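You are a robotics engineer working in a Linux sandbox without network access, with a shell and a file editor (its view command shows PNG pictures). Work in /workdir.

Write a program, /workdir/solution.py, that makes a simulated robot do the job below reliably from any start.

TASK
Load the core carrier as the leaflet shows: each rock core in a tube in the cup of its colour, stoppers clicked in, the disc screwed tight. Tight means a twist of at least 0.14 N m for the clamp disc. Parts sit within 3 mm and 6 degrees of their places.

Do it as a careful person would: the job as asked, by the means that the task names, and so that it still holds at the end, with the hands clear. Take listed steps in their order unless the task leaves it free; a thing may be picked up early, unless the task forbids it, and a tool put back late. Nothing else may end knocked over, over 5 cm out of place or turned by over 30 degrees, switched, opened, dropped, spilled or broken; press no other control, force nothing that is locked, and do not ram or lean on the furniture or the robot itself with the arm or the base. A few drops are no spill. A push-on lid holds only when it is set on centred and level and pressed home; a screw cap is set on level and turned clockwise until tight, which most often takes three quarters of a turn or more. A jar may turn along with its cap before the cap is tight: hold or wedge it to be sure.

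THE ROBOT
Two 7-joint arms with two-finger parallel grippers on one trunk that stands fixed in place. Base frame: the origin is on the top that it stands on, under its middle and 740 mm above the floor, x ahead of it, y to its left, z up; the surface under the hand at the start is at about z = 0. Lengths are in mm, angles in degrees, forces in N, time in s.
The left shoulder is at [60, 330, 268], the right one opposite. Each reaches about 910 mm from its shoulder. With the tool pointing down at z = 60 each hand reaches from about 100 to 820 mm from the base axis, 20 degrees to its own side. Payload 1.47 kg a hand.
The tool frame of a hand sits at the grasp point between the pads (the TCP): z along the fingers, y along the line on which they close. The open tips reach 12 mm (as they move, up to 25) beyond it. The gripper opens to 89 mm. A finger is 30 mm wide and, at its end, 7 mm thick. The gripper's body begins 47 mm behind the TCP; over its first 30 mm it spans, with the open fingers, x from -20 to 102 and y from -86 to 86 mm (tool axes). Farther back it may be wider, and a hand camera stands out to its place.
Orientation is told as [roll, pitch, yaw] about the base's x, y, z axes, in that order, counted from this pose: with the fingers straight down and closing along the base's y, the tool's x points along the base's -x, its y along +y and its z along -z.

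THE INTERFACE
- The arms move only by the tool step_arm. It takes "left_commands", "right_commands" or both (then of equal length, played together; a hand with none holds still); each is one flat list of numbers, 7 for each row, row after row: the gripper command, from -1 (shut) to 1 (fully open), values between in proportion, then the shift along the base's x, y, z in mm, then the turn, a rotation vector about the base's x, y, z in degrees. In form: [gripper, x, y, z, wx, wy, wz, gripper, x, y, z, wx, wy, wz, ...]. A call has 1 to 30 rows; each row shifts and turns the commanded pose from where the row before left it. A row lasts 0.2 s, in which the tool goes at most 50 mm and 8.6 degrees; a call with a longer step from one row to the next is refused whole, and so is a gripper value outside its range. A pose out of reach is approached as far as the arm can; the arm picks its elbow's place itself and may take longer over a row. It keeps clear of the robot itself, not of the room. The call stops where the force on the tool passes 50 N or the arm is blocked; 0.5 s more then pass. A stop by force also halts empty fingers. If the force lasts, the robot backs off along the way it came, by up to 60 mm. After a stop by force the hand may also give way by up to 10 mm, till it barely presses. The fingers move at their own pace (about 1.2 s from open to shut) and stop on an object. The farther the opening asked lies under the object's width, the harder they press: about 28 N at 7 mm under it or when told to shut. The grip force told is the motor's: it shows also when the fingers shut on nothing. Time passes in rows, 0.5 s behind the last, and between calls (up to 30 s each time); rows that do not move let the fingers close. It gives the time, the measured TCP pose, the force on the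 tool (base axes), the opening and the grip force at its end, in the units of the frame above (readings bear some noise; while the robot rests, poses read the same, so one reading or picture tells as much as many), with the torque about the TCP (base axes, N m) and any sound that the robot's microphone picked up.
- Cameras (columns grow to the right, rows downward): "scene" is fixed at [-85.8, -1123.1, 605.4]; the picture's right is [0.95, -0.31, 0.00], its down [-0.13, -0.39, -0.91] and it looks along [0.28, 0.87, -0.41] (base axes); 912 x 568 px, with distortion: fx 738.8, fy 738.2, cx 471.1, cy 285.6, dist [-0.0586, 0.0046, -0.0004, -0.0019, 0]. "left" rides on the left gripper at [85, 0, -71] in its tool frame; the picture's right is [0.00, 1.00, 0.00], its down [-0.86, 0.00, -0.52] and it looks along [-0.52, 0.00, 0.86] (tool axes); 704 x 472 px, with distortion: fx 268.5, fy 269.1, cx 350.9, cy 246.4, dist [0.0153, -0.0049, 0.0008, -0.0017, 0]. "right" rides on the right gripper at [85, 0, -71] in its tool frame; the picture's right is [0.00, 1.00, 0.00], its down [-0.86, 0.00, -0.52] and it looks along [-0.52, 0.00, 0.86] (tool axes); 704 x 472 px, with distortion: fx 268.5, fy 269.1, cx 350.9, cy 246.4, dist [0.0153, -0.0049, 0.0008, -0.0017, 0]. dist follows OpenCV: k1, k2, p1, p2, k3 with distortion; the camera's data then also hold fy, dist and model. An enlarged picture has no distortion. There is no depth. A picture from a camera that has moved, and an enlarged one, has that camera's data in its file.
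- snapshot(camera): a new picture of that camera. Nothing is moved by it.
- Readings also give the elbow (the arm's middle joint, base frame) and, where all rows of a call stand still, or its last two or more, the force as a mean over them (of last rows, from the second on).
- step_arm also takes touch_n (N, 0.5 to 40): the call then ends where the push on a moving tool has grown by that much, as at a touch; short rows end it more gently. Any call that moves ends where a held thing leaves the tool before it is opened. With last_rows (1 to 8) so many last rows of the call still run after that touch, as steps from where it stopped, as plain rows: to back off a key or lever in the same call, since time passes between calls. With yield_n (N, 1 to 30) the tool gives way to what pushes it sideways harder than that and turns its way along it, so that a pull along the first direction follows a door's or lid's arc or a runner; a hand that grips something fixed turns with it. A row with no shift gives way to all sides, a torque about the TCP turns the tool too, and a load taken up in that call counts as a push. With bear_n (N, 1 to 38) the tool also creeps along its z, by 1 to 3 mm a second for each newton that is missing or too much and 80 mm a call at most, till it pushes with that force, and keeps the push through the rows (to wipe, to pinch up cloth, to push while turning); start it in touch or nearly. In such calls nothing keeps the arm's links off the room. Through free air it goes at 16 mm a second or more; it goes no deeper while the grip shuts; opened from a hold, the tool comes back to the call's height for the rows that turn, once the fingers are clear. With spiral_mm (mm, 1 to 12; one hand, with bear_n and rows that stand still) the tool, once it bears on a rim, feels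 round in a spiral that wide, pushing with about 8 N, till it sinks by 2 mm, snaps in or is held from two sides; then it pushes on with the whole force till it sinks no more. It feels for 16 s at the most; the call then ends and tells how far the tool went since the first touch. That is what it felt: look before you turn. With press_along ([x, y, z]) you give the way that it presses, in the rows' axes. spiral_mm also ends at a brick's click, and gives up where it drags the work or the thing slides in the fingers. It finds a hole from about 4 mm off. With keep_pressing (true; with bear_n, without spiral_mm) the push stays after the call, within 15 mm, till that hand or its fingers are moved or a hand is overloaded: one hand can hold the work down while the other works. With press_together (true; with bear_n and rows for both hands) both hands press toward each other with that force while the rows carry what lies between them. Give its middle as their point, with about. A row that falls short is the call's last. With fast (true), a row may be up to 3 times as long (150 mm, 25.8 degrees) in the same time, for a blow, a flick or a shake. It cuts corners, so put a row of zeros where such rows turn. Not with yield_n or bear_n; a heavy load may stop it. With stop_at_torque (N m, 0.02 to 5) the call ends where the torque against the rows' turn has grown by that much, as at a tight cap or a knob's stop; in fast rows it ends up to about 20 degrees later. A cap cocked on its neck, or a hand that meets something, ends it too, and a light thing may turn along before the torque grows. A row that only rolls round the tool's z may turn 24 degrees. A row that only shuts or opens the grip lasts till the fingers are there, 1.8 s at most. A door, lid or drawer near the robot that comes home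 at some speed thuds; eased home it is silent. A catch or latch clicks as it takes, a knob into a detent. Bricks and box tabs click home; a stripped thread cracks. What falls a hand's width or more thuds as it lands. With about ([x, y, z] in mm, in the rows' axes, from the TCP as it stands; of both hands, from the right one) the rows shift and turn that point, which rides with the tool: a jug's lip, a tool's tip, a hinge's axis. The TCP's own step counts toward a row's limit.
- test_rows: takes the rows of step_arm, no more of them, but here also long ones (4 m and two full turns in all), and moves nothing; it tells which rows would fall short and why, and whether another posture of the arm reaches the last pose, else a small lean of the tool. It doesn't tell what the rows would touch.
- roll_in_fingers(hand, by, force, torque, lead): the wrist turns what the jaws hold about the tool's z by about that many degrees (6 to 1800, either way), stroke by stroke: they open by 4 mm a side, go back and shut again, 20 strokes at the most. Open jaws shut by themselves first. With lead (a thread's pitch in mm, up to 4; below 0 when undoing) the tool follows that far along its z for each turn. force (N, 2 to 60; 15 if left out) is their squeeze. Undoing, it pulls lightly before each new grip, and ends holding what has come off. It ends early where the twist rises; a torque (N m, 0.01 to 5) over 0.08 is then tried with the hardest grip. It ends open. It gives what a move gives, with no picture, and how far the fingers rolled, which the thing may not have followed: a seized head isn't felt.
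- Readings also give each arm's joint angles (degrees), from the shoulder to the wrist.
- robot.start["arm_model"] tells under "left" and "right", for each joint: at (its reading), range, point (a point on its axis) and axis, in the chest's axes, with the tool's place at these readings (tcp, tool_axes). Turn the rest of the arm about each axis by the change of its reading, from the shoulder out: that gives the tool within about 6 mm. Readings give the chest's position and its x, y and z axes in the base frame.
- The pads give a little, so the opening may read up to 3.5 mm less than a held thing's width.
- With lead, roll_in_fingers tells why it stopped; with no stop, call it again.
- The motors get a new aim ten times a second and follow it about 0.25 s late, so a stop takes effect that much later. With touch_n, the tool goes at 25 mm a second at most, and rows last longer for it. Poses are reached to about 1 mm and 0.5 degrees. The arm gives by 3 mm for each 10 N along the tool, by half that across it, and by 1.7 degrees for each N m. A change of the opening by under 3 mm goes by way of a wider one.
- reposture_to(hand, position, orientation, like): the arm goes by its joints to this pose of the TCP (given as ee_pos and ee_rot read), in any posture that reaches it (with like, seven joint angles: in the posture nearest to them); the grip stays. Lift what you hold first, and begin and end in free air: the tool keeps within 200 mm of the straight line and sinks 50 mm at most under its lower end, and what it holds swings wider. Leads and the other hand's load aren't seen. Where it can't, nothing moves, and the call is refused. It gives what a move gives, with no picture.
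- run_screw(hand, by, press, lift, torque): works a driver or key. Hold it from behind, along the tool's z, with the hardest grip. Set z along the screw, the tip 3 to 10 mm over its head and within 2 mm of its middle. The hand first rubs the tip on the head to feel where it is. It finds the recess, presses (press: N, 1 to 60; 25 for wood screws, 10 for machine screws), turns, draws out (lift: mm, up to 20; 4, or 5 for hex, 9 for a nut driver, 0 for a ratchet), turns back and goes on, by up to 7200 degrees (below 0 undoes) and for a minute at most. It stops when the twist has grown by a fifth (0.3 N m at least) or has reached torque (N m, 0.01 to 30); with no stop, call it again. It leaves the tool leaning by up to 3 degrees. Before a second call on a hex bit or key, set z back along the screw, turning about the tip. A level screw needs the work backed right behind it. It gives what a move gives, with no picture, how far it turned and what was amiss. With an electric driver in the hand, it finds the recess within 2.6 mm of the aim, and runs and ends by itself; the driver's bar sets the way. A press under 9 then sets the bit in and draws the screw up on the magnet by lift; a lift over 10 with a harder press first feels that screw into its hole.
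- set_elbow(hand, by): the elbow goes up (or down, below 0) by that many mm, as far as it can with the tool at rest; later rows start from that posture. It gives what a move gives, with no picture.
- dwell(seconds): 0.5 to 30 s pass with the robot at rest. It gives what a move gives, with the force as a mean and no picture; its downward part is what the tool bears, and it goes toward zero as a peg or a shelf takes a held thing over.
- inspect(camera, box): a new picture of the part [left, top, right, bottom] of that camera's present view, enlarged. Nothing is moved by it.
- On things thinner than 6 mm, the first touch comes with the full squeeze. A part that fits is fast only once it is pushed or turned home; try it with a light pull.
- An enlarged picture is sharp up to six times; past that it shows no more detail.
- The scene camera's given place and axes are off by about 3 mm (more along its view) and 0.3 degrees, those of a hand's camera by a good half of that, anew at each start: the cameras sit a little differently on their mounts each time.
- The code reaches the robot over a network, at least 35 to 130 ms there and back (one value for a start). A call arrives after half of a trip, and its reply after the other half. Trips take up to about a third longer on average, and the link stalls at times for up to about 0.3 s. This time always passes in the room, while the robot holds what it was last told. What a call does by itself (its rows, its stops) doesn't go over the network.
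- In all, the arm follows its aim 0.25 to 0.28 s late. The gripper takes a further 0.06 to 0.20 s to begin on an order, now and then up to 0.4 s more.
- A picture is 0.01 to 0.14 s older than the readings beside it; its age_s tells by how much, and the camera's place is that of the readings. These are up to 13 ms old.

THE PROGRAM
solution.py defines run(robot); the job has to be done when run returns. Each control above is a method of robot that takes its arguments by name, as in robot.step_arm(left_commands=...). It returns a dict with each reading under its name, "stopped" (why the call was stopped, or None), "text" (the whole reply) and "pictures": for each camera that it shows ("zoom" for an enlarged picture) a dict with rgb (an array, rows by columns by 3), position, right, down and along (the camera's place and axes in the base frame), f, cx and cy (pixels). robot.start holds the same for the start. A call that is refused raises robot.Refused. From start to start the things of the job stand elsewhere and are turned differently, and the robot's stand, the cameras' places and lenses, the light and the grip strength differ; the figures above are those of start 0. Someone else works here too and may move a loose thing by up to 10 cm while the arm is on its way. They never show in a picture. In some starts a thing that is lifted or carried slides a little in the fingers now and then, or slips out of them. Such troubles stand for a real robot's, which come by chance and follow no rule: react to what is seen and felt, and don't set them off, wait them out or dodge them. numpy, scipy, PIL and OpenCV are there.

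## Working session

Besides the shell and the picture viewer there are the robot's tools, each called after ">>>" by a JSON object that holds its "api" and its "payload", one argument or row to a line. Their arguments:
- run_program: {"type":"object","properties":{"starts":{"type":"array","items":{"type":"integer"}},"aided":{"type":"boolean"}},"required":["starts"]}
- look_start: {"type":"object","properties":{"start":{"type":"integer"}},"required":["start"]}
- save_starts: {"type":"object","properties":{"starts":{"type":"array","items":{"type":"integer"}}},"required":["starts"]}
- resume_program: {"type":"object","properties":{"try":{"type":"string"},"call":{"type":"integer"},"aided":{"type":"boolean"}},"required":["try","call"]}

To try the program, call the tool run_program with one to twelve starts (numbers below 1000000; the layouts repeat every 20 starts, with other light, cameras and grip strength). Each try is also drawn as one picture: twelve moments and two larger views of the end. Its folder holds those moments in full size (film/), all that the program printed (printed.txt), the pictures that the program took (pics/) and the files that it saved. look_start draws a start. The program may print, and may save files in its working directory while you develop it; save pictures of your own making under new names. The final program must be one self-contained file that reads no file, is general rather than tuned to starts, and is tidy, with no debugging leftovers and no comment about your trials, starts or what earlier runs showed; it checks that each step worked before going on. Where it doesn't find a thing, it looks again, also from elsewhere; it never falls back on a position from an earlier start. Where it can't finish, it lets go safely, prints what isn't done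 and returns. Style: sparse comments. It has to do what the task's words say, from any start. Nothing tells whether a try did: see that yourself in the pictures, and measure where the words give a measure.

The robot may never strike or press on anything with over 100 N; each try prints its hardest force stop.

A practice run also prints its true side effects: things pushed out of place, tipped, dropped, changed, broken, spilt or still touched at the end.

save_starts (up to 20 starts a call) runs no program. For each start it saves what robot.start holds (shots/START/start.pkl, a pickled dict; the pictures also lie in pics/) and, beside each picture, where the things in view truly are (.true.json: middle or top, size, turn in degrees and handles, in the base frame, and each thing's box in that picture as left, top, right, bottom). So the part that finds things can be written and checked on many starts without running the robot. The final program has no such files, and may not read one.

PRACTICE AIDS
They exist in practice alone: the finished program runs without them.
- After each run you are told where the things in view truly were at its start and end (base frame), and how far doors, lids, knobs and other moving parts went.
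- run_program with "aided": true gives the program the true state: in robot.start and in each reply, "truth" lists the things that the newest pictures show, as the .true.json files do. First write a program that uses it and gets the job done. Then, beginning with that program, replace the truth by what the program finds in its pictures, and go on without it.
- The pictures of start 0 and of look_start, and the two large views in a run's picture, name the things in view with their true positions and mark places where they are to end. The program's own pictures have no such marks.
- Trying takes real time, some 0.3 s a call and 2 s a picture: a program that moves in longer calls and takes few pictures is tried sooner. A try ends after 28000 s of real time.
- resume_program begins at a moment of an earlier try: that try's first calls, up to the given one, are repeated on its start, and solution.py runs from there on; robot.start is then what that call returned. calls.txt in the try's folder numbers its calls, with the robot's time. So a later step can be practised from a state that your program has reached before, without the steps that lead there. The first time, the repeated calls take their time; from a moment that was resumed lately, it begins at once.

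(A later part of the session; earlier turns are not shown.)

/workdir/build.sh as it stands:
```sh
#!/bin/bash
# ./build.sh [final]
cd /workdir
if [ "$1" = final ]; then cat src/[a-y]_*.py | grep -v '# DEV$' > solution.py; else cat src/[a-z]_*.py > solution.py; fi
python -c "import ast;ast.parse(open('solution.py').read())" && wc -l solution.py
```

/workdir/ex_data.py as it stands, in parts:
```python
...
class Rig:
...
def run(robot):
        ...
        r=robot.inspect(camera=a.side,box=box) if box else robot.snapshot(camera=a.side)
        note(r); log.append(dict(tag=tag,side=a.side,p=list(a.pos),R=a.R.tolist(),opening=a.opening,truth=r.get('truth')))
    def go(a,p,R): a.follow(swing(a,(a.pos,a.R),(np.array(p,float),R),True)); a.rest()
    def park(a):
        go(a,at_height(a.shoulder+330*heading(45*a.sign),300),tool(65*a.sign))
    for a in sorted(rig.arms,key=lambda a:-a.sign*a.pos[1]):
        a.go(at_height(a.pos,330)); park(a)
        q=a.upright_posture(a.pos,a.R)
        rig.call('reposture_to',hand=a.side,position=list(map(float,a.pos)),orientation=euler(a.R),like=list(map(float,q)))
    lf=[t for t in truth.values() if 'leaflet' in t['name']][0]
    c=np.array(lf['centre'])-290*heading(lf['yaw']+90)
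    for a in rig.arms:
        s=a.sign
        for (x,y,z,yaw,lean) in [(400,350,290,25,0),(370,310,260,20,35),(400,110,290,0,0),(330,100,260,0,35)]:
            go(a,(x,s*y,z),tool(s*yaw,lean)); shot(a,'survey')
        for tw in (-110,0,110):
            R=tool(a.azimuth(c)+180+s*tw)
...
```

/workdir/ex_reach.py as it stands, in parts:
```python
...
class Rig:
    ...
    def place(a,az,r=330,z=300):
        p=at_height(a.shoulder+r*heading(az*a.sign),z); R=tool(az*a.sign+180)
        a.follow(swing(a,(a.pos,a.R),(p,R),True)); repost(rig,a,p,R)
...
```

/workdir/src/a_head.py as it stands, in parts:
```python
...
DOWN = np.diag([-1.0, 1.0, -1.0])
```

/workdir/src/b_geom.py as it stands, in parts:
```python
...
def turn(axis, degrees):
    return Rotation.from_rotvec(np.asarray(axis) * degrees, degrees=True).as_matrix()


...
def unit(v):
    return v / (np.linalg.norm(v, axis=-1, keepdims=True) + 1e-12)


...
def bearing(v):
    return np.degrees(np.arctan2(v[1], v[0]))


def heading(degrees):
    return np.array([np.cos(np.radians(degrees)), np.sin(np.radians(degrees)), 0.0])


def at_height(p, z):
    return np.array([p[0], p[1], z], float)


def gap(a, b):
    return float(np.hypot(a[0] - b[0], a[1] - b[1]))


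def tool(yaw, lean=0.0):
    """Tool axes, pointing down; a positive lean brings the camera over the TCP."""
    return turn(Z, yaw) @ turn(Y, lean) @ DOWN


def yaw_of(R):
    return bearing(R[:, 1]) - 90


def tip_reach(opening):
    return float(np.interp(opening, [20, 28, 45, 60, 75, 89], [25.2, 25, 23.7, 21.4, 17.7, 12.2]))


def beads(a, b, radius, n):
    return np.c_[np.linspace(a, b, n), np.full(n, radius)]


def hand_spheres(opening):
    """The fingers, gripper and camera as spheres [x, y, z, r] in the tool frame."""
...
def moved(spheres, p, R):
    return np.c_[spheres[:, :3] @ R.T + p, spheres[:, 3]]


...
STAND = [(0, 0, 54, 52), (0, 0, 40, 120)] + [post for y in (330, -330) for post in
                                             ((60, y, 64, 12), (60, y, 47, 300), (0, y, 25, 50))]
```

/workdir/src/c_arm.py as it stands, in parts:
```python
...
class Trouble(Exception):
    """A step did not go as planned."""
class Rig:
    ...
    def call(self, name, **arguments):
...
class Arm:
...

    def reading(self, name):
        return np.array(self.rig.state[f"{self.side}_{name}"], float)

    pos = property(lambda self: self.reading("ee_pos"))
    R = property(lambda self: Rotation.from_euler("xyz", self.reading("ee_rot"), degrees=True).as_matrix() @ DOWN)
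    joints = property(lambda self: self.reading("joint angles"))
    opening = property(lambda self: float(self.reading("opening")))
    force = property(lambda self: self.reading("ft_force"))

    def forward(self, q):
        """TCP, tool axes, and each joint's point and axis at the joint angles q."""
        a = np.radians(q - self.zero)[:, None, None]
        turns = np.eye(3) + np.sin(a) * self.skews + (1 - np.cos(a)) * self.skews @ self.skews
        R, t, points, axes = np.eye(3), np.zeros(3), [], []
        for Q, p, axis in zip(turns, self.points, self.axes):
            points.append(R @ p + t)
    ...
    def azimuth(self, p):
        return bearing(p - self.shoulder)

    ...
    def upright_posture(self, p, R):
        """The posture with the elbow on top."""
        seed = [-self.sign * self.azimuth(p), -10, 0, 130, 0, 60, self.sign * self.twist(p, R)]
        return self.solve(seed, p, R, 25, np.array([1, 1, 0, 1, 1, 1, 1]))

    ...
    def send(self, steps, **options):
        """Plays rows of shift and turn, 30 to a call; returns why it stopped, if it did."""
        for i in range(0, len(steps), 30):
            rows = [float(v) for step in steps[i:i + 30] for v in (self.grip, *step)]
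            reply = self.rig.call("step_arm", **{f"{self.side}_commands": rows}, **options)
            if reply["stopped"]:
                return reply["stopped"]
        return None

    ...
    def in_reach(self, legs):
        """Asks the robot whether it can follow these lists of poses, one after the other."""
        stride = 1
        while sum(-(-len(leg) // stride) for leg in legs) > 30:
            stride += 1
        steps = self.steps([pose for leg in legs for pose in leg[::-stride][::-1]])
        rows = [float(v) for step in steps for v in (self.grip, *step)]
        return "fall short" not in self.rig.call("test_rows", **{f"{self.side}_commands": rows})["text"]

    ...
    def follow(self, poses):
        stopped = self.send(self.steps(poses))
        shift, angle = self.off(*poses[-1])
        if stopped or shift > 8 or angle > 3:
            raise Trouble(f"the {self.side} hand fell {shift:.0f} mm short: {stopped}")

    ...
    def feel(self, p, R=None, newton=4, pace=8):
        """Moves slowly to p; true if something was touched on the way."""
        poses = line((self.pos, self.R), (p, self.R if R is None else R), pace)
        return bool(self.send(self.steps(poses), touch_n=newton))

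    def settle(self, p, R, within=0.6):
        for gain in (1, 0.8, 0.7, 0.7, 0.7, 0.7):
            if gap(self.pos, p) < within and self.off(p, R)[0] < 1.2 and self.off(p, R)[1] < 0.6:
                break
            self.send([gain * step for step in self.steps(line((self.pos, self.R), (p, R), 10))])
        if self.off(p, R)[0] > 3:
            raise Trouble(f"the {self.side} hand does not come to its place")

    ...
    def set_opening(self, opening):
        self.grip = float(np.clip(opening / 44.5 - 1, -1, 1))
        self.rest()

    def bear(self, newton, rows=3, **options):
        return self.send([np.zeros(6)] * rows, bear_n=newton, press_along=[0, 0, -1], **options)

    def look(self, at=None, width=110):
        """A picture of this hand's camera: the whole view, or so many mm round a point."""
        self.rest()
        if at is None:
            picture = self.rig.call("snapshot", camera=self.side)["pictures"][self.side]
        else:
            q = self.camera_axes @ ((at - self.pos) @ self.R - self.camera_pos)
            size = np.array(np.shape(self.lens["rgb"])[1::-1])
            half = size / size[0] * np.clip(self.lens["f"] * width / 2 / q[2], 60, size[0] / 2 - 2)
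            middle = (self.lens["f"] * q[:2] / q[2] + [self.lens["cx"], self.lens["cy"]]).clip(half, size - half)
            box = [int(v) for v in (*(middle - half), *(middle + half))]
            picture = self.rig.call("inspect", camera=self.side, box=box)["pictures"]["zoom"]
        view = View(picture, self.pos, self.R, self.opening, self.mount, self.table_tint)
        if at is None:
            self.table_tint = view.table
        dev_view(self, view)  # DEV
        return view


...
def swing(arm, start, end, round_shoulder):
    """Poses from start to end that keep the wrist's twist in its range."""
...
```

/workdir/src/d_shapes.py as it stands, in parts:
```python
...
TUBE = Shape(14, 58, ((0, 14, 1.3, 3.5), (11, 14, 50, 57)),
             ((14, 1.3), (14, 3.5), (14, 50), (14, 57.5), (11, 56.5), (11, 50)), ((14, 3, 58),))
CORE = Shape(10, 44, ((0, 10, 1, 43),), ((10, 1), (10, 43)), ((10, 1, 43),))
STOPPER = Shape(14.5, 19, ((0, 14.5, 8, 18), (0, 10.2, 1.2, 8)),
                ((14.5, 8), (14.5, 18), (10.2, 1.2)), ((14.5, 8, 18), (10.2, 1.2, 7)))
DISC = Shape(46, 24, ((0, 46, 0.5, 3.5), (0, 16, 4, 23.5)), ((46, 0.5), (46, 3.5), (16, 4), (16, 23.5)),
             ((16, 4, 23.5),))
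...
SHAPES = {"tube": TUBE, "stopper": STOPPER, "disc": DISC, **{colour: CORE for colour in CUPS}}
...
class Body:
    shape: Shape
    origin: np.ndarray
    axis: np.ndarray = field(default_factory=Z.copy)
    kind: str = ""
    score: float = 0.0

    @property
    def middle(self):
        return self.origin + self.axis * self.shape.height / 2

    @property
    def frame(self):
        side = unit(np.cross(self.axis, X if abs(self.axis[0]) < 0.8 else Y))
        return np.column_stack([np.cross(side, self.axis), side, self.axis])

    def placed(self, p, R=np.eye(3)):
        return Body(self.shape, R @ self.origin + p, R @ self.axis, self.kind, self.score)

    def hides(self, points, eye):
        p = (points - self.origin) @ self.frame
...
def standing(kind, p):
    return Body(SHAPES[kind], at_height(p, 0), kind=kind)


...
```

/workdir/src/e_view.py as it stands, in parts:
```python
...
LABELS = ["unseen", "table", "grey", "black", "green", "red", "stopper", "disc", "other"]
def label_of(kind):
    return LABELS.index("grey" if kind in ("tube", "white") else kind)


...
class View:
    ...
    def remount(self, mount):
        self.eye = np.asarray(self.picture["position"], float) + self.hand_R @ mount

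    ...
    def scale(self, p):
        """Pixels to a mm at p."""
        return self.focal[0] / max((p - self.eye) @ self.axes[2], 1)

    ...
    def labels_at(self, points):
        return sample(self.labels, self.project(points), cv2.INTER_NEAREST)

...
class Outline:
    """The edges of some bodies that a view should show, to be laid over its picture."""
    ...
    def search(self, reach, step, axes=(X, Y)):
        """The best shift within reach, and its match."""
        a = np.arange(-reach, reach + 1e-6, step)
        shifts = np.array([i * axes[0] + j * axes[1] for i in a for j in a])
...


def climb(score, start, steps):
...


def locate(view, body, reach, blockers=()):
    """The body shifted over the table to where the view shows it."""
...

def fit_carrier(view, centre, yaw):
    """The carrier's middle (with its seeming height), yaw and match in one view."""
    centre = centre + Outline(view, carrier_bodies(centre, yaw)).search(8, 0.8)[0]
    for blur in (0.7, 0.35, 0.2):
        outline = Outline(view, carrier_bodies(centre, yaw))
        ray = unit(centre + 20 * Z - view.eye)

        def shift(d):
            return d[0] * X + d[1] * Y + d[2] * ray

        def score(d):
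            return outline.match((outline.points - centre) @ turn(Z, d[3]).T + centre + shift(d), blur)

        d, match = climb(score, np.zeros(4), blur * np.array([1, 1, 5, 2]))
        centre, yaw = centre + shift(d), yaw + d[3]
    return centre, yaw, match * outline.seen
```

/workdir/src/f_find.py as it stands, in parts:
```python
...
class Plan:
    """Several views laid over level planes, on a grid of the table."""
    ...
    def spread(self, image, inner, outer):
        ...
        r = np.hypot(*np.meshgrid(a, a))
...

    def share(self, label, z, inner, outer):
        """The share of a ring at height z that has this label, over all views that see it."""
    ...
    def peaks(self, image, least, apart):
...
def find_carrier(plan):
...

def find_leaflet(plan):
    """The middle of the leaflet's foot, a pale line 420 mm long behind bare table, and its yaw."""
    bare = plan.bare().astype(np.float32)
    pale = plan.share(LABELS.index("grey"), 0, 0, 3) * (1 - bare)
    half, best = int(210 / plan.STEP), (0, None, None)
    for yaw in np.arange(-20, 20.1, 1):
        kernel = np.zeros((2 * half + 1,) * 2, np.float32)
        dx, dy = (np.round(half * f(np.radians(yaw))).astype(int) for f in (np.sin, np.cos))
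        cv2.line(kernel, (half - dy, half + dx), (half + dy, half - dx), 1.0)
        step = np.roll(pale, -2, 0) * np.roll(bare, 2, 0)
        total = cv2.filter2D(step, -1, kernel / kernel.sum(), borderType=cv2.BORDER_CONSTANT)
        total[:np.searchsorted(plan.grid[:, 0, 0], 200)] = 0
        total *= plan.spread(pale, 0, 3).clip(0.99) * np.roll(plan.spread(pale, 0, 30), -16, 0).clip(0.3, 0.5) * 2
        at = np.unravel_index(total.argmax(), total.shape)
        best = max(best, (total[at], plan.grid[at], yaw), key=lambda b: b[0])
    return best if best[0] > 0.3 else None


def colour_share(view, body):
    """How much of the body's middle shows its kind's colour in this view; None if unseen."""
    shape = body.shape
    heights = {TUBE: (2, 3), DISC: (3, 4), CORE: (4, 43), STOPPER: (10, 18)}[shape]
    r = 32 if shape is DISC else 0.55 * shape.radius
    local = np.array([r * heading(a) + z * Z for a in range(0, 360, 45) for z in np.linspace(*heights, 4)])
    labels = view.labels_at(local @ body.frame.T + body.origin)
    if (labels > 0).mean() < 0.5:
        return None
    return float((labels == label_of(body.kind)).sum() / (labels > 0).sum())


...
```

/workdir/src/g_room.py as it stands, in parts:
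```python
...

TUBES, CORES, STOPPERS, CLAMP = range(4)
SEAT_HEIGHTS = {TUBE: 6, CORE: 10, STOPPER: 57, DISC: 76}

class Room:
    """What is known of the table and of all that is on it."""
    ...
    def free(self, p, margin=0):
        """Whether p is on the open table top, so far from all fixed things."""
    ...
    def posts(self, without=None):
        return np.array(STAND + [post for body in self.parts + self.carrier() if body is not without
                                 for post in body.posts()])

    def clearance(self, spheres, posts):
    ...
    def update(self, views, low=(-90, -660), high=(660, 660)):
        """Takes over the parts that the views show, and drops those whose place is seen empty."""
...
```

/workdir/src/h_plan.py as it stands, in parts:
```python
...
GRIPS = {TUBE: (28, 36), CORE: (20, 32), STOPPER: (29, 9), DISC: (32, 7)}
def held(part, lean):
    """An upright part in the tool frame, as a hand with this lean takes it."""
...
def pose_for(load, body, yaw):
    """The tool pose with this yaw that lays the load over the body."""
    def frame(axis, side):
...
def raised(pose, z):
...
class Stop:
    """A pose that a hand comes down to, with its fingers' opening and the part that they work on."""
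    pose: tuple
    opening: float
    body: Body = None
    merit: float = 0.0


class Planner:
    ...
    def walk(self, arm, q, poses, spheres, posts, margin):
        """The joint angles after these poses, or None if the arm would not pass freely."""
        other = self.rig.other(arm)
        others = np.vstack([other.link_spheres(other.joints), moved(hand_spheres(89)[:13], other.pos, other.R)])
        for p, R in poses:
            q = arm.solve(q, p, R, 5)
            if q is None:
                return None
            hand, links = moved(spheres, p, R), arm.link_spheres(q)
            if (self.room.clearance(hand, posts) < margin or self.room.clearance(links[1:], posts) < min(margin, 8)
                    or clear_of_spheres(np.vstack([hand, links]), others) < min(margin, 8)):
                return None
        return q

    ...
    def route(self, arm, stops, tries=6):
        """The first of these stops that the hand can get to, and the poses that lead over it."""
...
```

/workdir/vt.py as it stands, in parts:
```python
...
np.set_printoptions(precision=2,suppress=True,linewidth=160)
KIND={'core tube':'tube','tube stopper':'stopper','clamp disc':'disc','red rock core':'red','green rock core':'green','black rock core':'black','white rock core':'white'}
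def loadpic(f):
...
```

```bash
cd /workdir && python - <<'E'
s=open('src/d_shapes.py').read()
s=s.replace('''    score: float = 0.0

''','''    score: float = 0.0
    detail: float = 1.0  # pixels to a mm in the picture that showed it

    @property
    def upright(self):
        return self.axis[2] > 0.9

''')
s=s.replace('''self.kind, self.score)

''','''self.kind, self.score, self.detail)

    def spheres(self):
        r, h = self.shape.radius, self.shape.height
        return beads(self.origin + self.axis * min(r, h / 2), self.origin + self.axis * max(h - r, h / 2), r + 2, 3)

    def posts(self):
        """Upright cylinders [x, y, r, top] that cover it."""
        if abs(self.axis[2]) < 0.9:
            ends = [self.origin + self.axis * z for z in np.linspace(6, self.shape.height - 6, 4)]
            return [(x, y, self.shape.radius + 1, z + self.shape.radius) for x, y, z in ends]
        top = self.middle[2] + self.shape.height / 2
        if self.shape is DISC and self.upright:
            return [(*self.middle[:2], 46, top - 20), (*self.middle[:2], 16, top)]
        return [(*self.middle[:2], self.shape.radius, top)]

    def yaws(self, first):
        """The tool's yaws at which the fingers close across it."""
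        return first + np.arange(0, 360, 15) if abs(self.axis[2]) > 0.9 else bearing(self.axis) + np.array([0, 180])

''')
open('src/d_shapes.py','w').write(s)

s=open('src/g_room.py').read()
s=s.replace('''        return np.array(STAND + [post for body in self.parts + self.carrier() if body is not without
                                 for post in body.posts()])''','''        """All upright obstacles but those at the place of the given body."""
        bodies = [b for b in self.parts + self.carrier() if without is None or gap(b.middle, without.middle) > 8]
        return np.array(STAND + [post for body in bodies for post in body.posts()])''')
s=s.replace("TUBES, CORES, STOPPERS, CLAMP = range(4)\n","")
open('src/g_room.py','w').write(s)

s=open('src/f_find.py').read()
s=s.replace('''def find_leaflet(plan):''','''def find_table(plan):
    """The outline of the table top."""
    patches, _ = ndimage.label(ndimage.binary_opening(plan.bare(), iterations=2))
    largest = patches == np.bincount(patches[patches > 0], minlength=2).argmax()
    return cv2.convexHull(plan.grid[largest][:, :2].astype(np.float32))


def find_leaflet(plan):''')
s=s.replace("    return best if best[0] > 0.3 else None","    return best[1:] if best[0] > 0.3 else None")
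a=s.index('def colour_share'); 
s=s[:a]+'''def label_share(view, body, label, blockers=()):
    """How much of the body's middle shows this label in the view; None if it is not in sight."""
    shape = body.shape
    heights = {TUBE: (2, 3), DISC: (3, 4), CORE: (4, 43), STOPPER: (10, 18)}[shape]
    r = 32 if shape is DISC else 0.55 * shape.radius
    local = np.array([r * heading(a) + z * Z for a in range(0, 360, 45) for z in np.linspace(*heights, 4)])
    points = local @ body.frame.T + body.origin
    labels = view.labels_at(points)[0]
    for blocker in blockers:
        labels[blocker.hides(points, view.eye)] = 0
    if (labels > 0).mean() < 0.4:
        return None
    return float((labels == label).sum() / (labels > 0).sum())


def seen_empty(view, body):
    return view.scale(body.middle) > 0.5 and (label_share(view, body, LABELS.index("table")) or 0) > 0.75


def confirm(views, body, reach, blockers):
    """The body where the nearest views agree on its outline, scored by outline and colour."""
    views = [view for view in views if view.labels_at(body.middle[None]).item()]
    views.sort(key=lambda view: np.linalg.norm(view.eye - body.middle))
    near = [b for b in blockers if gap(b.middle, body.middle) < 150]
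    outlines = [o for o in (Outline(view, [body], near) for view in views[:5]) if o.seen > 0.6][:3]
    if not outlines:
        return body
    a = np.arange(-reach, reach + 0.1, 1.0)
    shifts = np.array([(i, j, 0) for i in a for j in a])
    scores = [o.match(o.points + shifts[:, None], 0.6).reshape(len(a), -1) for o in outlines]
    loose = np.sort([ndimage.maximum_filter(s, 3).ravel() for s in scores], axis=0)[-2:].mean(0)
    best = (loose + np.mean(scores, axis=0).ravel()).argmax()
    body = body.placed(shifts[best])
    shares = sorted(label_share(o.view, body, label_of(body.kind), near) or 0 for o in outlines)
    body.score = float(loose[best] * min(1, np.mean(shares[-2:]) / 0.6))
    body.detail = outlines[0].view.focal[0] / np.linalg.norm(outlines[0].view.eye - body.middle)
    return body


def find_parts(plan, allowed, blockers, least=0.36):
    """All parts that stand upright at allowed places."""
    bare, found = plan.bare(), []
    for kind, shape in SHAPES.items():
        label = label_of(kind)
        if shape is TUBE:
            colour = (plan.share(label, 4, 0, 11) + plan.share(label, 56, 10.5, 14.5)) / 2 + 0.1
        elif shape is DISC:
            colour = plan.share(label, 4, 26, 44)
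        else:
            heights = (4, 18, 43) if shape is CORE else (12, 18)
            colour = np.mean([plan.share(label, z, 0, shape.radius) for z in heights], axis=0)
        colour *= plan.spread(bare, shape.radius + 5, shape.radius + 12) > 0.2
        for p in [p for p in plan.peaks(colour, 0.35, 25) if allowed(p)][:25]:
            found.append(confirm(plan.views, standing(kind, p), 7, blockers))
    return separate([body for body in found if body.score > least], lambda b: b.score)


def separate(bodies, merit):
    """Of bodies that overlap, the best."""
    kept = []
    for body in sorted(bodies, key=merit, reverse=True):
        if all(gap(body.middle, b.middle) > 0.85 * (body.shape.radius + b.shape.radius) for b in kept):
            kept.append(body)
    return kept
'''
open('src/f_find.py','w').write(s)

s=open('src/e_view.py').read()
s=s.replace('''def fit_carrier''','''def locate_held(view, load, far=False):
    """The load where the view shows it between the fingers: slid along the pads or tipped."""
    p, R = view.hand_pos, view.hand_R
    pivot = np.array([0, 0, tip_reach(view.opening) - 8])

    def change(d):
        tip = turn(Y, d[2])
        return pivot - tip @ pivot + [d[0], 0, d[1]], tip

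    if far:
        trials = []
        for tipped in range(-40, 41, 4):
            trial = load.placed(*change([0, 0, tipped]))
            shift, score = Outline(view, [trial.placed(p, R)]).search(12, 1, (R[:, 0], R[:, 2]))
            trials.append((score - abs(tipped) / 1000, trial.placed(shift @ R)))
        load = max(trials, key=lambda trial: trial[0])[1]
    for blur in (0.8, 0.4, 0.2):
        outline = Outline(view, [load.placed(p, R)])
        local = (outline.points - p) @ R

        def score(d):
            shift, tip = change(d)
            return outline.match((local @ tip.T + shift) @ R.T + p, blur)

        d, match = climb(score, np.zeros(3), blur * np.array([1, 1, 2]))
        load = load.placed(*change(d))
    load.score = match
    return load


def fit_carrier''')
open('src/e_view.py','w').write(s)
E
cat > src/i_job.py <<'E'


# ---------------------------------------------------------------- the job

LEANS = (0, 15, -15, 30, -30, 42, -42)

# The left hand's x, y, z, yaw and lean for looking the table over; the right hand mirrors them.
SURVEY = ((400, 350, 290, 25, 0), (370, 310, 260, 20, 35), (400, 110, 290, 0, 0), (330, 100, 260, 0, 35))


def euler(R):
    return [float(v) for v in Rotation.from_matrix(R @ DOWN).as_euler("xyz", degrees=True)]


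def lowest(pose, opening):
    spheres = moved(hand_spheres(opening), *pose)
    return (spheres[:, 2] - spheres[:, 3]).min()


class Job:
    def __init__(self, robot):
        self.rig, self.room = Rig(robot), Room()
        self.planner = Planner(self.rig, self.room)
        self.active = None
        self.reachable = {}

    # ------------------------------------------------------------ moving

    def parking(self, arm):
        return at_height(arm.shoulder + 330 * heading(45 * arm.sign), 300), tool(65 * arm.sign)

    def unfold(self):
        """Brings both arms from wherever they start to their sides, elbows up."""
        for arm in sorted(self.rig.arms, key=lambda arm: -arm.sign * arm.pos[1]):
            arm.go(at_height(arm.pos, 360))
            arm.go(at_height(arm.shoulder + 330 * heading(arm.azimuth(arm.pos)), 360))
            p, R = raised(self.parking(arm), 360)
            self.rig.call("reposture_to", hand=arm.side, position=p.tolist(), orientation=euler(R),
                          like=arm.upright_posture(p, R).tolist())
            arm.go(*self.parking(arm))

    def travel(self, arm, stops):
        """Moves over the best of these stops that can be reached, and returns it."""
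        self.use(arm)
        found = self.planner.route(arm, stops)
        if found is None:
            raise Trouble(f"the {arm.side} hand finds no way")
        arm.follow(found[1])
        return found[0]

    def park(self, arm):
        self.travel(arm, [Stop(self.parking(arm), arm.opening)])
        arm.go(*self.parking(arm))
        self.active = None

    def use(self, arm):
        if self.active not in (None, arm):
            self.park(self.active)
        self.active = arm
        if abs(arm.joints[2]) > 12 and arm.pos[2] > 150 and arm.load is None:
            self.rig.call("set_elbow", hand=arm.side, by=100)

    # ------------------------------------------------------------ looking

    def look_over(self, poses=SURVEY):
        views = []
        for arm in sorted(self.rig.arms, key=lambda arm: arm is not self.active):
            self.use(arm)
            arm.set_opening(89)
            for x, y, z, yaw, lean in poses:
                pose = np.array([x, arm.sign * y, z], float), tool(arm.sign * yaw, lean)
                try:
                    if self.room.centre is None:
                        arm.follow(swing(arm, (arm.pos, arm.R), pose, True))
                    else:
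                        self.travel(arm, [Stop(pose, 89)])
                except Trouble as trouble:
                    print(trouble)
                    continue
                views.append((arm, arm.look()))
            if self.room.centre is None:
                arm.follow(swing(arm, (arm.pos, arm.R), self.parking(arm), True))
                self.active = None
        return views

    def survey(self):
        room = self.room
        views = self.look_over()
        plan = Plan([view for _, view in views], (-90, -660), (660, 660))
        carrier = find_carrier(plan)
        if carrier is None:
            raise Trouble("the carrier is not to be seen")
        room.centre, room.yaw = carrier
        room.table, room.leaflet = find_table(plan), find_leaflet(plan)
        room.update(plan.views)
        self.calibrate()
        for arm, view in views:
            view.remount(arm.mount)
        room.parts = []
        room.update(plan.views)
        dev_parts(self)  # DEV

    def viewpoints(self, arm, at, height, twist):
        """Stops that show a point, with the wrist's twist near the given one."""
        stops = []
        for back in (0, 40, 80, -30):
            for turned in range(-45, 46, 15):
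                R = tool(arm.azimuth(at) + 180 + twist + turned)
                p = at_height(at, height) + back * R[:, 0]
                if abs(arm.twist(p, R)) < 165 and gap(p, arm.shoulder) > 245:
                    stops.append(Stop((p, R), 89, merit=-abs(back) - abs(turned)))
        return sorted(stops, key=lambda stop: -stop.merit)

    def calibrate(self):
        """Finds the carrier's exact place and each camera's offset from views of it from all round."""
        room, rows, seen, yaws = self.room, [], [], []
        for i, arm in enumerate(self.rig.arms):
            for twist in (120, 0, -120):
                try:
                    arm.go(*self.travel(arm, self.viewpoints(arm, room.centre, 145, twist * arm.sign)).pose)
                except Trouble as trouble:
                    print(trouble)
                    continue
                view = arm.look(room.centre + 15 * Z, 160)
                centre, yaw, match = fit_carrier(view, room.centre, room.yaw)
                dev_print("carrier", arm.side, centre, yaw, match)  # DEV
                if match > 0.35:
                    ray = unit(centre - view.eye)
                    weight = (np.eye(3) - 0.7 * np.outer(ray, ray)) / 0.15
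                    row = np.zeros((3, 8))
                    row[:2, :2], row[:, 2 + 3 * i:5 + 3 * i] = np.eye(2), -view.hand_R
                    rows.append(weight @ row)
                    seen.append(weight @ centre)
                    yaws.append(yaw)
        if len(rows) < 2:
            raise Trouble("the carrier could not be seen from near")
        x = np.linalg.lstsq(np.vstack([*rows, np.eye(8)[2:] / 2.5]), np.r_[np.concatenate(seen), np.zeros(6)])[0]
        room.centre, room.yaw = at_height(x, 0), float(np.mean(yaws))
        self.rig.arms[0].mount, self.rig.arms[1].mount = x[2:5], x[5:]
        dev_print("calibrated", x, room.yaw, (np.vstack(rows) @ x - np.concatenate(seen)) * 0.15)  # DEV

    def glance(self, arm):
        """Updates the parts round the hand from one picture."""
        view = arm.look()
        self.room.update([view], arm.pos[:2] - 190, arm.pos[:2] + 190)
        return view

    # ------------------------------------------------------------ picking up

    def goal(self, load, colour):
        """Where the load is let go; a core drops the rest of its way."""
        seat = self.room.seat(load.kind, colour)
        if load.shape is CORE:
            seat = seat.placed((65 - lowest(pose_for(load, seat, 0), 20)) * Z)
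        return seat

    def deliveries(self, arm, load, colours):
        """Stops that bring the load to a place of its own in the carrier, best first."""
        if load.axis[2] > (-0.98 if load.shape is DISC else -0.82):
            return []
        stops = []
        for colour in [load.kind] if load.shape is CORE else colours:
            for stop in self.planner.stops(arm, load, self.goal(load, colour), GRIPS[load.shape][0] + 10):
                stop.colour = colour
                stops.append(stop)
        return sorted(stops, key=lambda stop: -stop.merit)

    def choose(self, parts, colours):
        """The arm, the grip and the stop for taking one of these parts, and the way there."""
        options, delivered = [], {}
        for arm in self.rig.arms:
            for part in parts:
                for lean in LEANS:
                    load, key = held(part, lean), (arm, part.kind, lean)
                    stops = self.planner.stops(arm, load, part, GRIPS[part.shape][0] + 15)[:4]
                    if stops and key not in delivered:
                        delivered[key] = self.deliveries(arm, load, colours)
                    for stop in stops:
                        onward = delivered[key][0].merit if delivered[key] else -12
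                        options.append((stop.merit + onward - abs(lean) / 3 + 2 * (arm is self.active), arm, load, stop))
        options.sort(key=lambda option: -option[0])
        for merit, arm, load, stop in options[:60]:
            self.use(arm)
            found = self.planner.route(arm, [stop], 3)
            dev_print("option", arm.side, load.kind, stop.body.origin, round(merit, 1), load.axis, yaw_of(stop.pose[1]), bool(found))  # DEV
            if found:
                return arm, load, stop, found[1]
        raise Trouble(f"no hand gets at a {parts[0].kind}")

    def fetch(self, parts, colours):
        """Takes one of these parts; returns the arm that holds it."""
        arm, load, stop, path = self.choose(parts, colours)
        (p, R), width = stop.pose, GRIPS[load.shape][0]
        arm.follow(path)
        arm.set_opening(stop.opening)
        arm.go(p + (74 - lowest(stop.pose, stop.opening)) * Z, R)
        view = self.glance(arm)
        part = next((b for b in self.room.parts if b.kind == load.kind and gap(b.middle, stop.body.middle) < 8), None)
        if part is None:
            raise Trouble(f"the {load.kind} is not where it was")
        part = locate(view, part, 3)
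        dev_part("hover", self, arm, part)  # DEV
        p, R = pose_for(load, part, yaw_of(R))
        if self.room.clearance(moved(hand_spheres(stop.opening), p, R), self.room.posts(part)) < 0.5:
            raise Trouble(f"something is too near the {load.kind}")
        arm.settle(at_height(p, arm.pos[2]), R, 1.5)
        if arm.feel(p, R, 5):
            raise Trouble(f"the fingers met something at the {load.kind}")
        arm.settle(p, R, 1.0)
        part = locate(arm.look(part.middle, 130 if load.shape is DISC else 85), part, 3)
        dev_part("down", self, arm, part)  # DEV
        if part.score < 0.25:
            raise Trouble(f"the {load.kind} is not between the fingers")
        p, R = pose_for(load, part, yaw_of(R))
        arm.settle(p, R, 0.9)
        arm.set_opening(0)
        if abs(arm.opening - width + 0.8) > 3:
            arm.set_opening(stop.opening)
            raise Trouble(f"the fingers did not close on the {load.kind}")
        self.room.parts = [b for b in self.room.parts if gap(b.middle, part.middle) > 8]
        arm.load = part.placed(-arm.pos @ arm.R, arm.R.T)
        arm.load.origin[1] = 0
        arm.load.axis = unit(arm.load.axis * [1, 0, 1])
        dev_held("closed", arm)  # DEV
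        return arm

    def check_load(self, arm):
        """Makes sure that the part is still in the fingers, and sees how it sits there."""
        load = arm.load
        view = arm.look(arm.pos + arm.R @ load.middle, 130 if load.shape is DISC else 90)
        if arm.opening < GRIPS[load.shape][0] - 5:
            arm.load = None
            raise Trouble(f"the {load.kind} slipped out")
        near, far = locate_held(view, load), locate_held(view, load, True)
        dev_print("held", load.kind, load.origin, load.axis, "near", near.origin - load.origin, near.axis - load.axis, near.score, "far", far.origin - load.origin, far.axis - load.axis, far.score)  # DEV

    # ------------------------------------------------------------ putting down

    def let_go(self, arm):
        arm.set_opening(GRIPS[arm.load.shape][0] + 10)
        arm.load = None

    def set_down(self, arm):
        """Stands the load on free table where the hand that best reaches the carrier can take it."""
        room, load = self.room, arm.load
        best = min(self.rig.arms, key=lambda a: abs(gap(a.shoulder, room.centre) - 430))
        spots = [np.array([x, y, 0.0]) for x in range(160, 520, 20) for y in range(-480, 481, 20)]
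        spots = [p for p in spots if room.free(p, load.shape.radius + 25)
                 and all(270 < gap(p, a.shoulder) < 620 for a in (arm, best))]

        def cost(p):
            space = min([gap(p, b.middle) - b.shape.radius for b in room.parts] + [200]) - load.shape.radius
            return gap(p, arm.pos) + 20 * max(0, 50 - space)

        stops = [stop for p in sorted(spots, key=cost)[:6]
                 for stop in self.planner.stops(arm, load, standing(load.kind, p), GRIPS[load.shape][0] + 10)[:3]]
        stop = self.travel(arm, stops)
        arm.go(stop.pose[0] + 66 * Z, stop.pose[1])
        self.check_load(arm)
        self.glance(arm)
        if any(gap(b.middle, stop.body.middle) < b.shape.radius + load.shape.radius + 20 for b in room.parts):
            raise Trouble("the spot on the table is taken")
        p, R = pose_for(arm.load, stop.body, yaw_of(arm.R))
        arm.feel(p + 5 * Z, R, 3) or arm.feel(p - 1.5 * Z, R, 2, 1)
        self.let_go(arm)
        room.parts.append(stop.body)
        stop.body.score = 0.5

    def sunk(self, arm, body):
        """How far the load's foot is below that of the body."""
        return body.origin[2] - (arm.pos + arm.R @ arm.load.origin)[2]

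    def deliver(self, arm, stop):
        """Puts the load into its place."""
        shape, seat = arm.load.shape, stop.body
        mouth = {TUBE: 26, CORE: 64, STOPPER: 64, DISC: 95}[shape]
        over = (mouth - seat.origin[2]) * Z
        arm.go(stop.pose[0] + over + 14 * Z, stop.pose[1])
        self.check_load(arm)
        p, R = pose_for(arm.load, seat, yaw_of(stop.pose[1]))
        arm.settle(p + over + 4 * Z, R, 0.45)
        self.rig.heard.clear()
        if shape is STOPPER:
            arm.feel(p - 3 * Z, R, 14, 1.2)
            dev_print("stopper", self.sunk(arm, seat), self.rig.heard, arm.force)  # DEV
            if not self.rig.heard:
                arm.bear(14, spiral_mm=3)
                dev_print("stopper", self.sunk(arm, seat), self.rig.heard, arm.force)  # DEV
        else:
            depth = -5.5 if shape is DISC else -0.5 if shape is TUBE else 0
            arm.feel(p - depth * Z - (shape is DISC) * Z - (shape is TUBE) * 1.5 * Z, R, 5, 2)
            dev_print("inserted", self.sunk(arm, seat), arm.force)  # DEV
            if self.sunk(arm, seat) < depth - 2:
                arm.bear(8, spiral_mm=4)
                dev_print("spiral", self.sunk(arm, seat), arm.force, self.rig.state["text"][-200:])  # DEV
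            if self.sunk(arm, seat) < depth - 3:
                raise Trouble(f"the {arm.load.kind} does not go in")
        if shape is DISC:
            self.screw(arm)
            self.room.clamped = True
        else:
            self.room.filled[stop.colour] += 1
        kind = arm.load.kind
        self.let_go(arm)
        arm.go(arm.pos + (102 - lowest((arm.pos, arm.R), arm.opening) + 10 * (shape is DISC)) * Z)
        view = arm.look(at_height(seat.origin, 45 + 35 * (shape is DISC)), 140)
        dev_seated(self, view, kind, stop.colour)  # DEV

    def screw(self, arm):
        for _ in range(4):
            reply = self.rig.call("roll_in_fingers", hand=arm.side, by=720, force=20, torque=0.22, lead=1.5)
            if "torque asked" in (reply["stopped"] or ""):
                return
        raise Trouble("the disc does not come tight")

    # ------------------------------------------------------------ the steps

    def next_step(self):
        """The kinds of part that the leaflet asks for next, and the cups that they go to."""
        stage = min(self.room.filled.values())
        colours = [colour for colour, count in self.room.filled.items() if count == stage]
        return (["tube"], colours, ["stopper"], ["disc"])[stage], colours if stage < 3 else [None]

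    def advance(self):
        kinds, colours = self.next_step()
        arm = self.active
        if arm is None or arm.load is None:
            parts = [body for body in self.room.parts if body.kind in kinds]
            if not parts:
                self.room.update([view for _, view in self.look_over()])
                dev_parts(self)  # DEV
                parts = [body for body in self.room.parts if body.kind in kinds]
            if not parts:
                raise Trouble(f"no {kinds[0]} is to be seen")
            arm = self.fetch(parts, colours)
        found = self.planner.route(arm, self.deliveries(arm, arm.load, colours))
        if found is None:
            self.set_down(arm)
        else:
            arm.follow(found[1])
            self.deliver(arm, found[0])

    def work(self):
        self.unfold()
        self.survey()
        troubles = 0
        while not self.room.clamped and troubles < 6:
            try:
                self.advance()
            except Trouble as trouble:
                print("TROUBLE", trouble)
                troubles += 1
        self.park(self.active)


def run(robot):
    job = Job(robot)
    try:
        job.work()
    except Trouble as trouble:
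        print("Not finished:", trouble)
    dev_end(job)  # DEV
E
sed -i 's/    merit: float = 0.0$/    merit: float = 0.0\n    colour: str = None/' src/h_plan.py
cat > src/z_dev.py <<'E'


# DEV
import json as _json, time as _time
np.set_printoptions(precision=2, suppress=True, linewidth=200)
_KIND={'core tube':'tube','tube stopper':'stopper','clamp disc':'disc','red rock core':'red','green rock core':'green','black rock core':'black','white rock core':'white'}
_LOG={'views':[], 'truth':[], 'n':0}
_T=open('trace.txt','w')
def _fmt(a): return ' '.join('%.2f'%x if isinstance(x,(float,np.floating)) else str(x) for x in a)
def dev_print(*a): _T.write('#%d '%_LOG['n']+_fmt(a)+'\n'); _T.flush()
_print=print
def print(*a): _print('#%d'%_LOG['n'],*a); dev_print(*a)
def dev_call(rig,name,k,r):
    _LOG['n']+=1
    if r.get('truth'): _LOG['truth']=r['truth']
    side=k.get('hand') or k.get('camera') or ('left' if 'left_commands' in k else 'right')
    extra=[l for l in r['text'].split('\n') if not l.startswith(('left','right','chest','time_s','stopped'))]
    if name=='test_rows':
        if 'fall short' in r['text']: dev_print('  test',side,r['text'][:260].replace('\n',' | '))
    elif name not in('snapshot','inspect'):
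        opts={a:b for a,b in k.items() if 'commands' not in a and a not in('like','position','orientation')}
        g=lambda n:np.array(r[side+'_'+n])
        dev_print('    .',name[:6],side[0],len(k.get(side+'_commands',[]))//7,opts or '',r['time_s'],g('ee_pos'),g('ee_rot'),'F',g('ft_force'),g('opening'),g('joint angles').round().astype(int),r['stopped'] or '',extra or '')
def dev_view(arm,v):
    _LOG['views'].append(dict(n=_LOG['n'],side=arm.side,p=list(arm.pos),R=arm.R.tolist(),opening=arm.opening,mount=list(arm.mount),table=None if arm.table_tint is None else [float(x) for x in arm.table_tint],truth=_LOG['truth'],
        load=None if arm.load is None else [arm.load.kind,list(arm.load.origin),list(arm.load.axis)]))
    _json.dump(_LOG['views'],open('views.json','w'))
def _true(p):
    T=[t for t in _LOG['truth'] if t['name'] in _KIND]
    return min(T,key=lambda t:np.linalg.norm(t['centre']-p)) if T else None
def dev_parts(job):
    r=job.room; dev_print('room',r.centre,r.yaw,r.leaflet)
    for b in r.parts: dev_print('  part',b.kind,b.origin,b.axis if not b.upright else '',b.score,b.detail)
    kinds=sorted(b.kind for b in r.parts)
    if len(kinds)+sum(r.filled.values())!=13: print('PARTS',kinds)
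def dev_part(tag,job,arm,b):
    t=_true(b.middle); dev_print(tag,b.kind,b.origin,b.score,*((_KIND[t['name']],'err',(b.middle-t['centre'])@arm.R) if t else ()))
def dev_held(tag,arm):
    arm.look(arm.pos+arm.R@arm.load.middle,130 if arm.load.shape is DISC else 90)
def dev_seated(job,view,kind,colour):
    seat=job.room.seat(kind,colour); t=_true(seat.middle)
    dev_print('seated',kind,colour,*((t['name'],t['centre']-seat.middle,t.get('tilt')) if t else ()))
def dev_end(job):
    print('END',job.room.filled,job.room.clamped,job.rig.state['time_s'],'cpu',round(_time.process_time()))
E
./build.sh
```

```text
1337 solution.py
```

>>> {"api": "run_program", "payload": {
  "starts": [60,71,78],
  "aided": true
}}

```text
start 60: the program crashed; ended at 45 s after 36 calls; force stops 0; side effects: none; picture: runs/009_start60/film.png
truly, at the start (base frame, mm): core tube middle [242.0, 213.0, 29.0], turned 106.0 degrees; red rock core middle [404.0, -4.0, 22.0], turned 14.0 degrees; core tube middle [468.0, 37.0, 29.0], turned 140.0 degrees; black rock core middle [265.0, -213.0, 22.0], turned 125.0 degrees; core tube middle [452.0, 267.0, 29.0], turned -48.0 degrees; white rock core middle [270.0, -256.0, 22.0], turned 45.0 degrees; core tube middle [222.0, 67.0, 29.0], turned -47.0 degrees; green rock core middle [275.0, -130.0, 22.0], turned 121.0 degrees; tube stopper middle [211.0, 161.0, 10.0], turned 31.0 degrees; tube stopper middle [393.0, 56.0, 10.0], turned -133.0 degrees; tube stopper middle [223.0, -78.0, 10.0], turned -105.0 degrees; tube stopper middle [423.0, -154.0, 10.0], turned -44.0 degrees; clamp disc middle [362.0, -305.0, 12.0], turned 81.0 degrees; core carrier leaflet middle [614.0, -50.0, 133.0], turned -90.0 degrees
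truly, at the end (base frame, mm): core tube middle [242.0, 213.0, 29.0], turned 106.0 degrees; red rock core middle [404.0, -4.0, 22.0], turned 14.0 degrees; core tube middle [468.0, 37.0, 29.0], turned 140.0 degrees; black rock core middle [265.0, -213.0, 22.0], turned 125.0 degrees; core tube middle [452.0, 267.0, 29.0], turned -48.0 degrees; white rock core middle [270.0, -256.0, 22.0], turned 45.0 degrees; core tube middle [222.0, 67.0, 29.0], turned -47.0 degrees; green rock core middle [275.0, -130.0, 22.0], turned 121.0 degrees; tube stopper middle [211.0, 161.0, 10.0], turned 31.0 degrees; tube stopper middle [393.0, 56.0, 10.0], turned -133.0 degrees; tube stopper middle [223.0, -78.0, 10.0], turned -105.0 degrees; tube stopper middle [423.0, -154.0, 10.0], turned -44.0 degrees; clamp disc middle [362.0, -305.0, 12.0], turned 81.0 degrees
Traceback (most recent call last):
  File "solution.py", line 1290, in run
    job.work()
    ~~~~~~~~^^
  File "solution.py", line 1276, in work
    self.survey()
    ~~~~~~~~~~~^^
  File "solution.py", line 1026, in survey
    room.update(plan.views)
    ~~~~~~~~~~~^^^^^^^^^^^^
  File "solution.py", line 821, in update
    found = find_parts(Plan(views, low, high), self.free, blockers)
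  File "solution.py", line 748, in find_parts
    found.append(confirm(plan.views, standing(kind, p), 7, blockers))
                 ~~~~~~~^^^^^^^^^^^^^^^^^^^^^^^^^^^^^^^^^^^^^^^^^^^^
  File "solution.py", line 728, in confirm
    shares = sorted(label_share(o.view, body, label_of(body.kind), near) or 0 for o in outlines)
  File "solution.py", line 728, in <genexpr>
    shares = sorted(label_share(o.view, body, label_of(body.kind), near) or 0 for o in outlines)
                    ~~~~~~~~~~~^^^^^^^^^^^^^^^^^^^^^^^^^^^^^^^^^^^^^^^^^
  File "solution.py", line 704, in label_share
    labels[blocker.hides(points, view.eye)] = 0
    ~~~~~~^^^^^^^^^^^^^^^^^^^^^^^^^^^^^^^^^
TypeError: 'numpy.uint8' object does not support item assignment

start 71: the program crashed; ended at 51 s after 36 calls; force stops 0; side effects: none; picture: runs/009_start71/film.png
truly, at the start (base frame, mm): core tube middle [419.0, 108.0, 29.0], turned -6.0 degrees; red rock core middle [220.0, 243.0, 22.0], turned 17.0 degrees; core tube middle [159.0, 520.0, 29.0], turned -61.0 degrees; black rock core middle [228.0, 180.0, 22.0], turned -54.0 degrees; core tube middle [438.0, 408.0, 29.0], turned 106.0 degrees; white rock core middle [436.0, 233.0, 22.0], turned -132.0 degrees; core tube middle [301.0, 138.0, 29.0], turned -163.0 degrees; green rock core middle [446.0, -31.0, 22.0], turned -139.0 degrees; tube stopper middle [346.0, 394.0, 10.0], turned -64.0 degrees; tube stopper middle [446.0, 553.0, 10.0], turned 167.0 degrees; tube stopper middle [414.0, 482.0, 10.0], turned 34.0 degrees; tube stopper middle [374.0, 168.0, 10.0], turned -25.0 degrees; clamp disc middle [123.0, -46.0, 12.0], turned 70.0 degrees; core carrier leaflet middle [606.0, 232.0, 133.0], turned -91.0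 degrees
truly, at the end (base frame, mm): core tube middle [419.0, 108.0, 29.0], turned -6.0 degrees; red rock core middle [220.0, 243.0, 22.0], turned 17.0 degrees; core tube middle [159.0, 520.0, 29.0], turned -61.0 degrees; black rock core middle [228.0, 180.0, 22.0], turned -54.0 degrees; core tube middle [438.0, 408.0, 29.0], turned 106.0 degrees; white rock core middle [436.0, 233.0, 22.0], turned -132.0 degrees; core tube middle [301.0, 138.0, 29.0], turned -163.0 degrees; green rock core middle [446.0, -31.0, 22.0], turned -139.0 degrees; tube stopper middle [346.0, 394.0, 10.0], turned -64.0 degrees; tube stopper middle [446.0, 553.0, 10.0], turned 167.0 degrees; tube stopper middle [414.0, 482.0, 10.0], turned 34.0 degrees; tube stopper middle [374.0, 168.0, 10.0], turned -25.0 degrees; clamp disc middle [123.0, -46.0, 12.0], turned 70.0 degrees
Traceback (most recent call last):
  File "solution.py", line 1290, in run
    job.work()
    ~~~~~~~~^^
  File "solution.py", line 1276, in work
    self.survey()
    ~~~~~~~~~~~^^
  File "solution.py", line 1026, in survey
    room.update(plan.views)
    ~~~~~~~~~~~^^^^^^^^^^^^
  File "solution.py", line 821, in update
    found = find_parts(Plan(views, low, high), self.free, blockers)
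  File "solution.py", line 748, in find_parts
    found.append(confirm(plan.views, standing(kind, p), 7, blockers))
                 ~~~~~~~^^^^^^^^^^^^^^^^^^^^^^^^^^^^^^^^^^^^^^^^^^^^
  File "solution.py", line 728, in confirm
    shares = sorted(label_share(o.view, body, label_of(body.kind), near) or 0 for o in outlines)
  File "solution.py", line 728, in <genexpr>
    shares = sorted(label_share(o.view, body, label_of(body.kind), near) or 0 for o in outlines)
                    ~~~~~~~~~~~^^^^^^^^^^^^^^^^^^^^^^^^^^^^^^^^^^^^^^^^^
  File "solution.py", line 704, in label_share
    labels[blocker.hides(points, view.eye)] = 0
    ~~~~~~^^^^^^^^^^^^^^^^^^^^^^^^^^^^^^^^^
TypeError: 'numpy.uint8' object does not support item assignment

start 78: the program crashed; ended at 44 s after 36 calls; force stops 0; side effects: none; picture: runs/009_start78/film.png
truly, at the start (base frame, mm): core tube middle [148.0, 154.0, 29.0], turned -141.0 degrees; core tube middle [293.0, 251.0, 29.0], turned -98.0 degrees; core tube middle [327.0, 142.0, 29.0], turned -10.0 degrees; white rock core middle [167.0, 49.0, 22.0], turned 62.0 degrees; core tube middle [380.0, 363.0, 29.0], turned 116.0 degrees; green rock core middle [173.0, -30.0, 22.0], turned -159.0 degrees; tube stopper middle [244.0, 118.0, 10.0], turned -61.0 degrees; tube stopper middle [287.0, -98.0, 10.0], turned 71.0 degrees; tube stopper middle [276.0, -177.0, 10.0], turned -98.0 degrees; clamp disc middle [266.0, -279.0, 12.0], turned 102.0 degrees; core carrier leaflet middle [534.0, 37.0, 133.0], turned -93.0 degrees
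truly, at the end (base frame, mm): core tube middle [148.0, 154.0, 29.0], turned -141.0 degrees; red rock core middle [28.0, -91.0, 22.0], turned 42.0 degrees; core tube middle [293.0, 251.0, 29.0], turned -98.0 degrees; black rock core middle [71.0, -222.0, 22.0], turned 20.0 degrees; core tube middle [327.0, 142.0, 29.0], turned -10.0 degrees; white rock core middle [167.0, 49.0, 22.0], turned 62.0 degrees; core tube middle [380.0, 363.0, 29.0], turned 116.0 degrees; green rock core middle [173.0, -30.0, 22.0], turned -159.0 degrees; tube stopper middle [32.0, 114.0, 10.0], turned -172.0 degrees; tube stopper middle [244.0, 118.0, 10.0], turned -61.0 degrees; tube stopper middle [287.0, -98.0, 10.0], turned 71.0 degrees; tube stopper middle [276.0, -177.0, 10.0], turned -98.0 degrees; clamp disc middle [266.0, -279.0, 12.0], turned 102.0 degrees
Traceback (most recent call last):
  File "solution.py", line 1290, in run
    job.work()
    ~~~~~~~~^^
  File "solution.py", line 1276, in work
    self.survey()
    ~~~~~~~~~~~^^
  File "solution.py", line 1026, in survey
    room.update(plan.views)
    ~~~~~~~~~~~^^^^^^^^^^^^
  File "solution.py", line 821, in update
    found = find_parts(Plan(views, low, high), self.free, blockers)
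  File "solution.py", line 748, in find_parts
    found.append(confirm(plan.views, standing(kind, p), 7, blockers))
                 ~~~~~~~^^^^^^^^^^^^^^^^^^^^^^^^^^^^^^^^^^^^^^^^^^^^
  File "solution.py", line 728, in confirm
    shares = sorted(label_share(o.view, body, label_of(body.kind), near) or 0 for o in outlines)
  File "solution.py", line 728, in <genexpr>
    shares = sorted(label_share(o.view, body, label_of(body.kind), near) or 0 for o in outlines)
                    ~~~~~~~~~~~^^^^^^^^^^^^^^^^^^^^^^^^^^^^^^^^^^^^^^^^^
  File "solution.py", line 704, in label_share
    labels[blocker.hides(points, view.eye)] = 0
    ~~~~~~^^^^^^^^^^^^^^^^^^^^^^^^^^^^^^^^^
TypeError: 'numpy.uint8' object does not support item assignment
```

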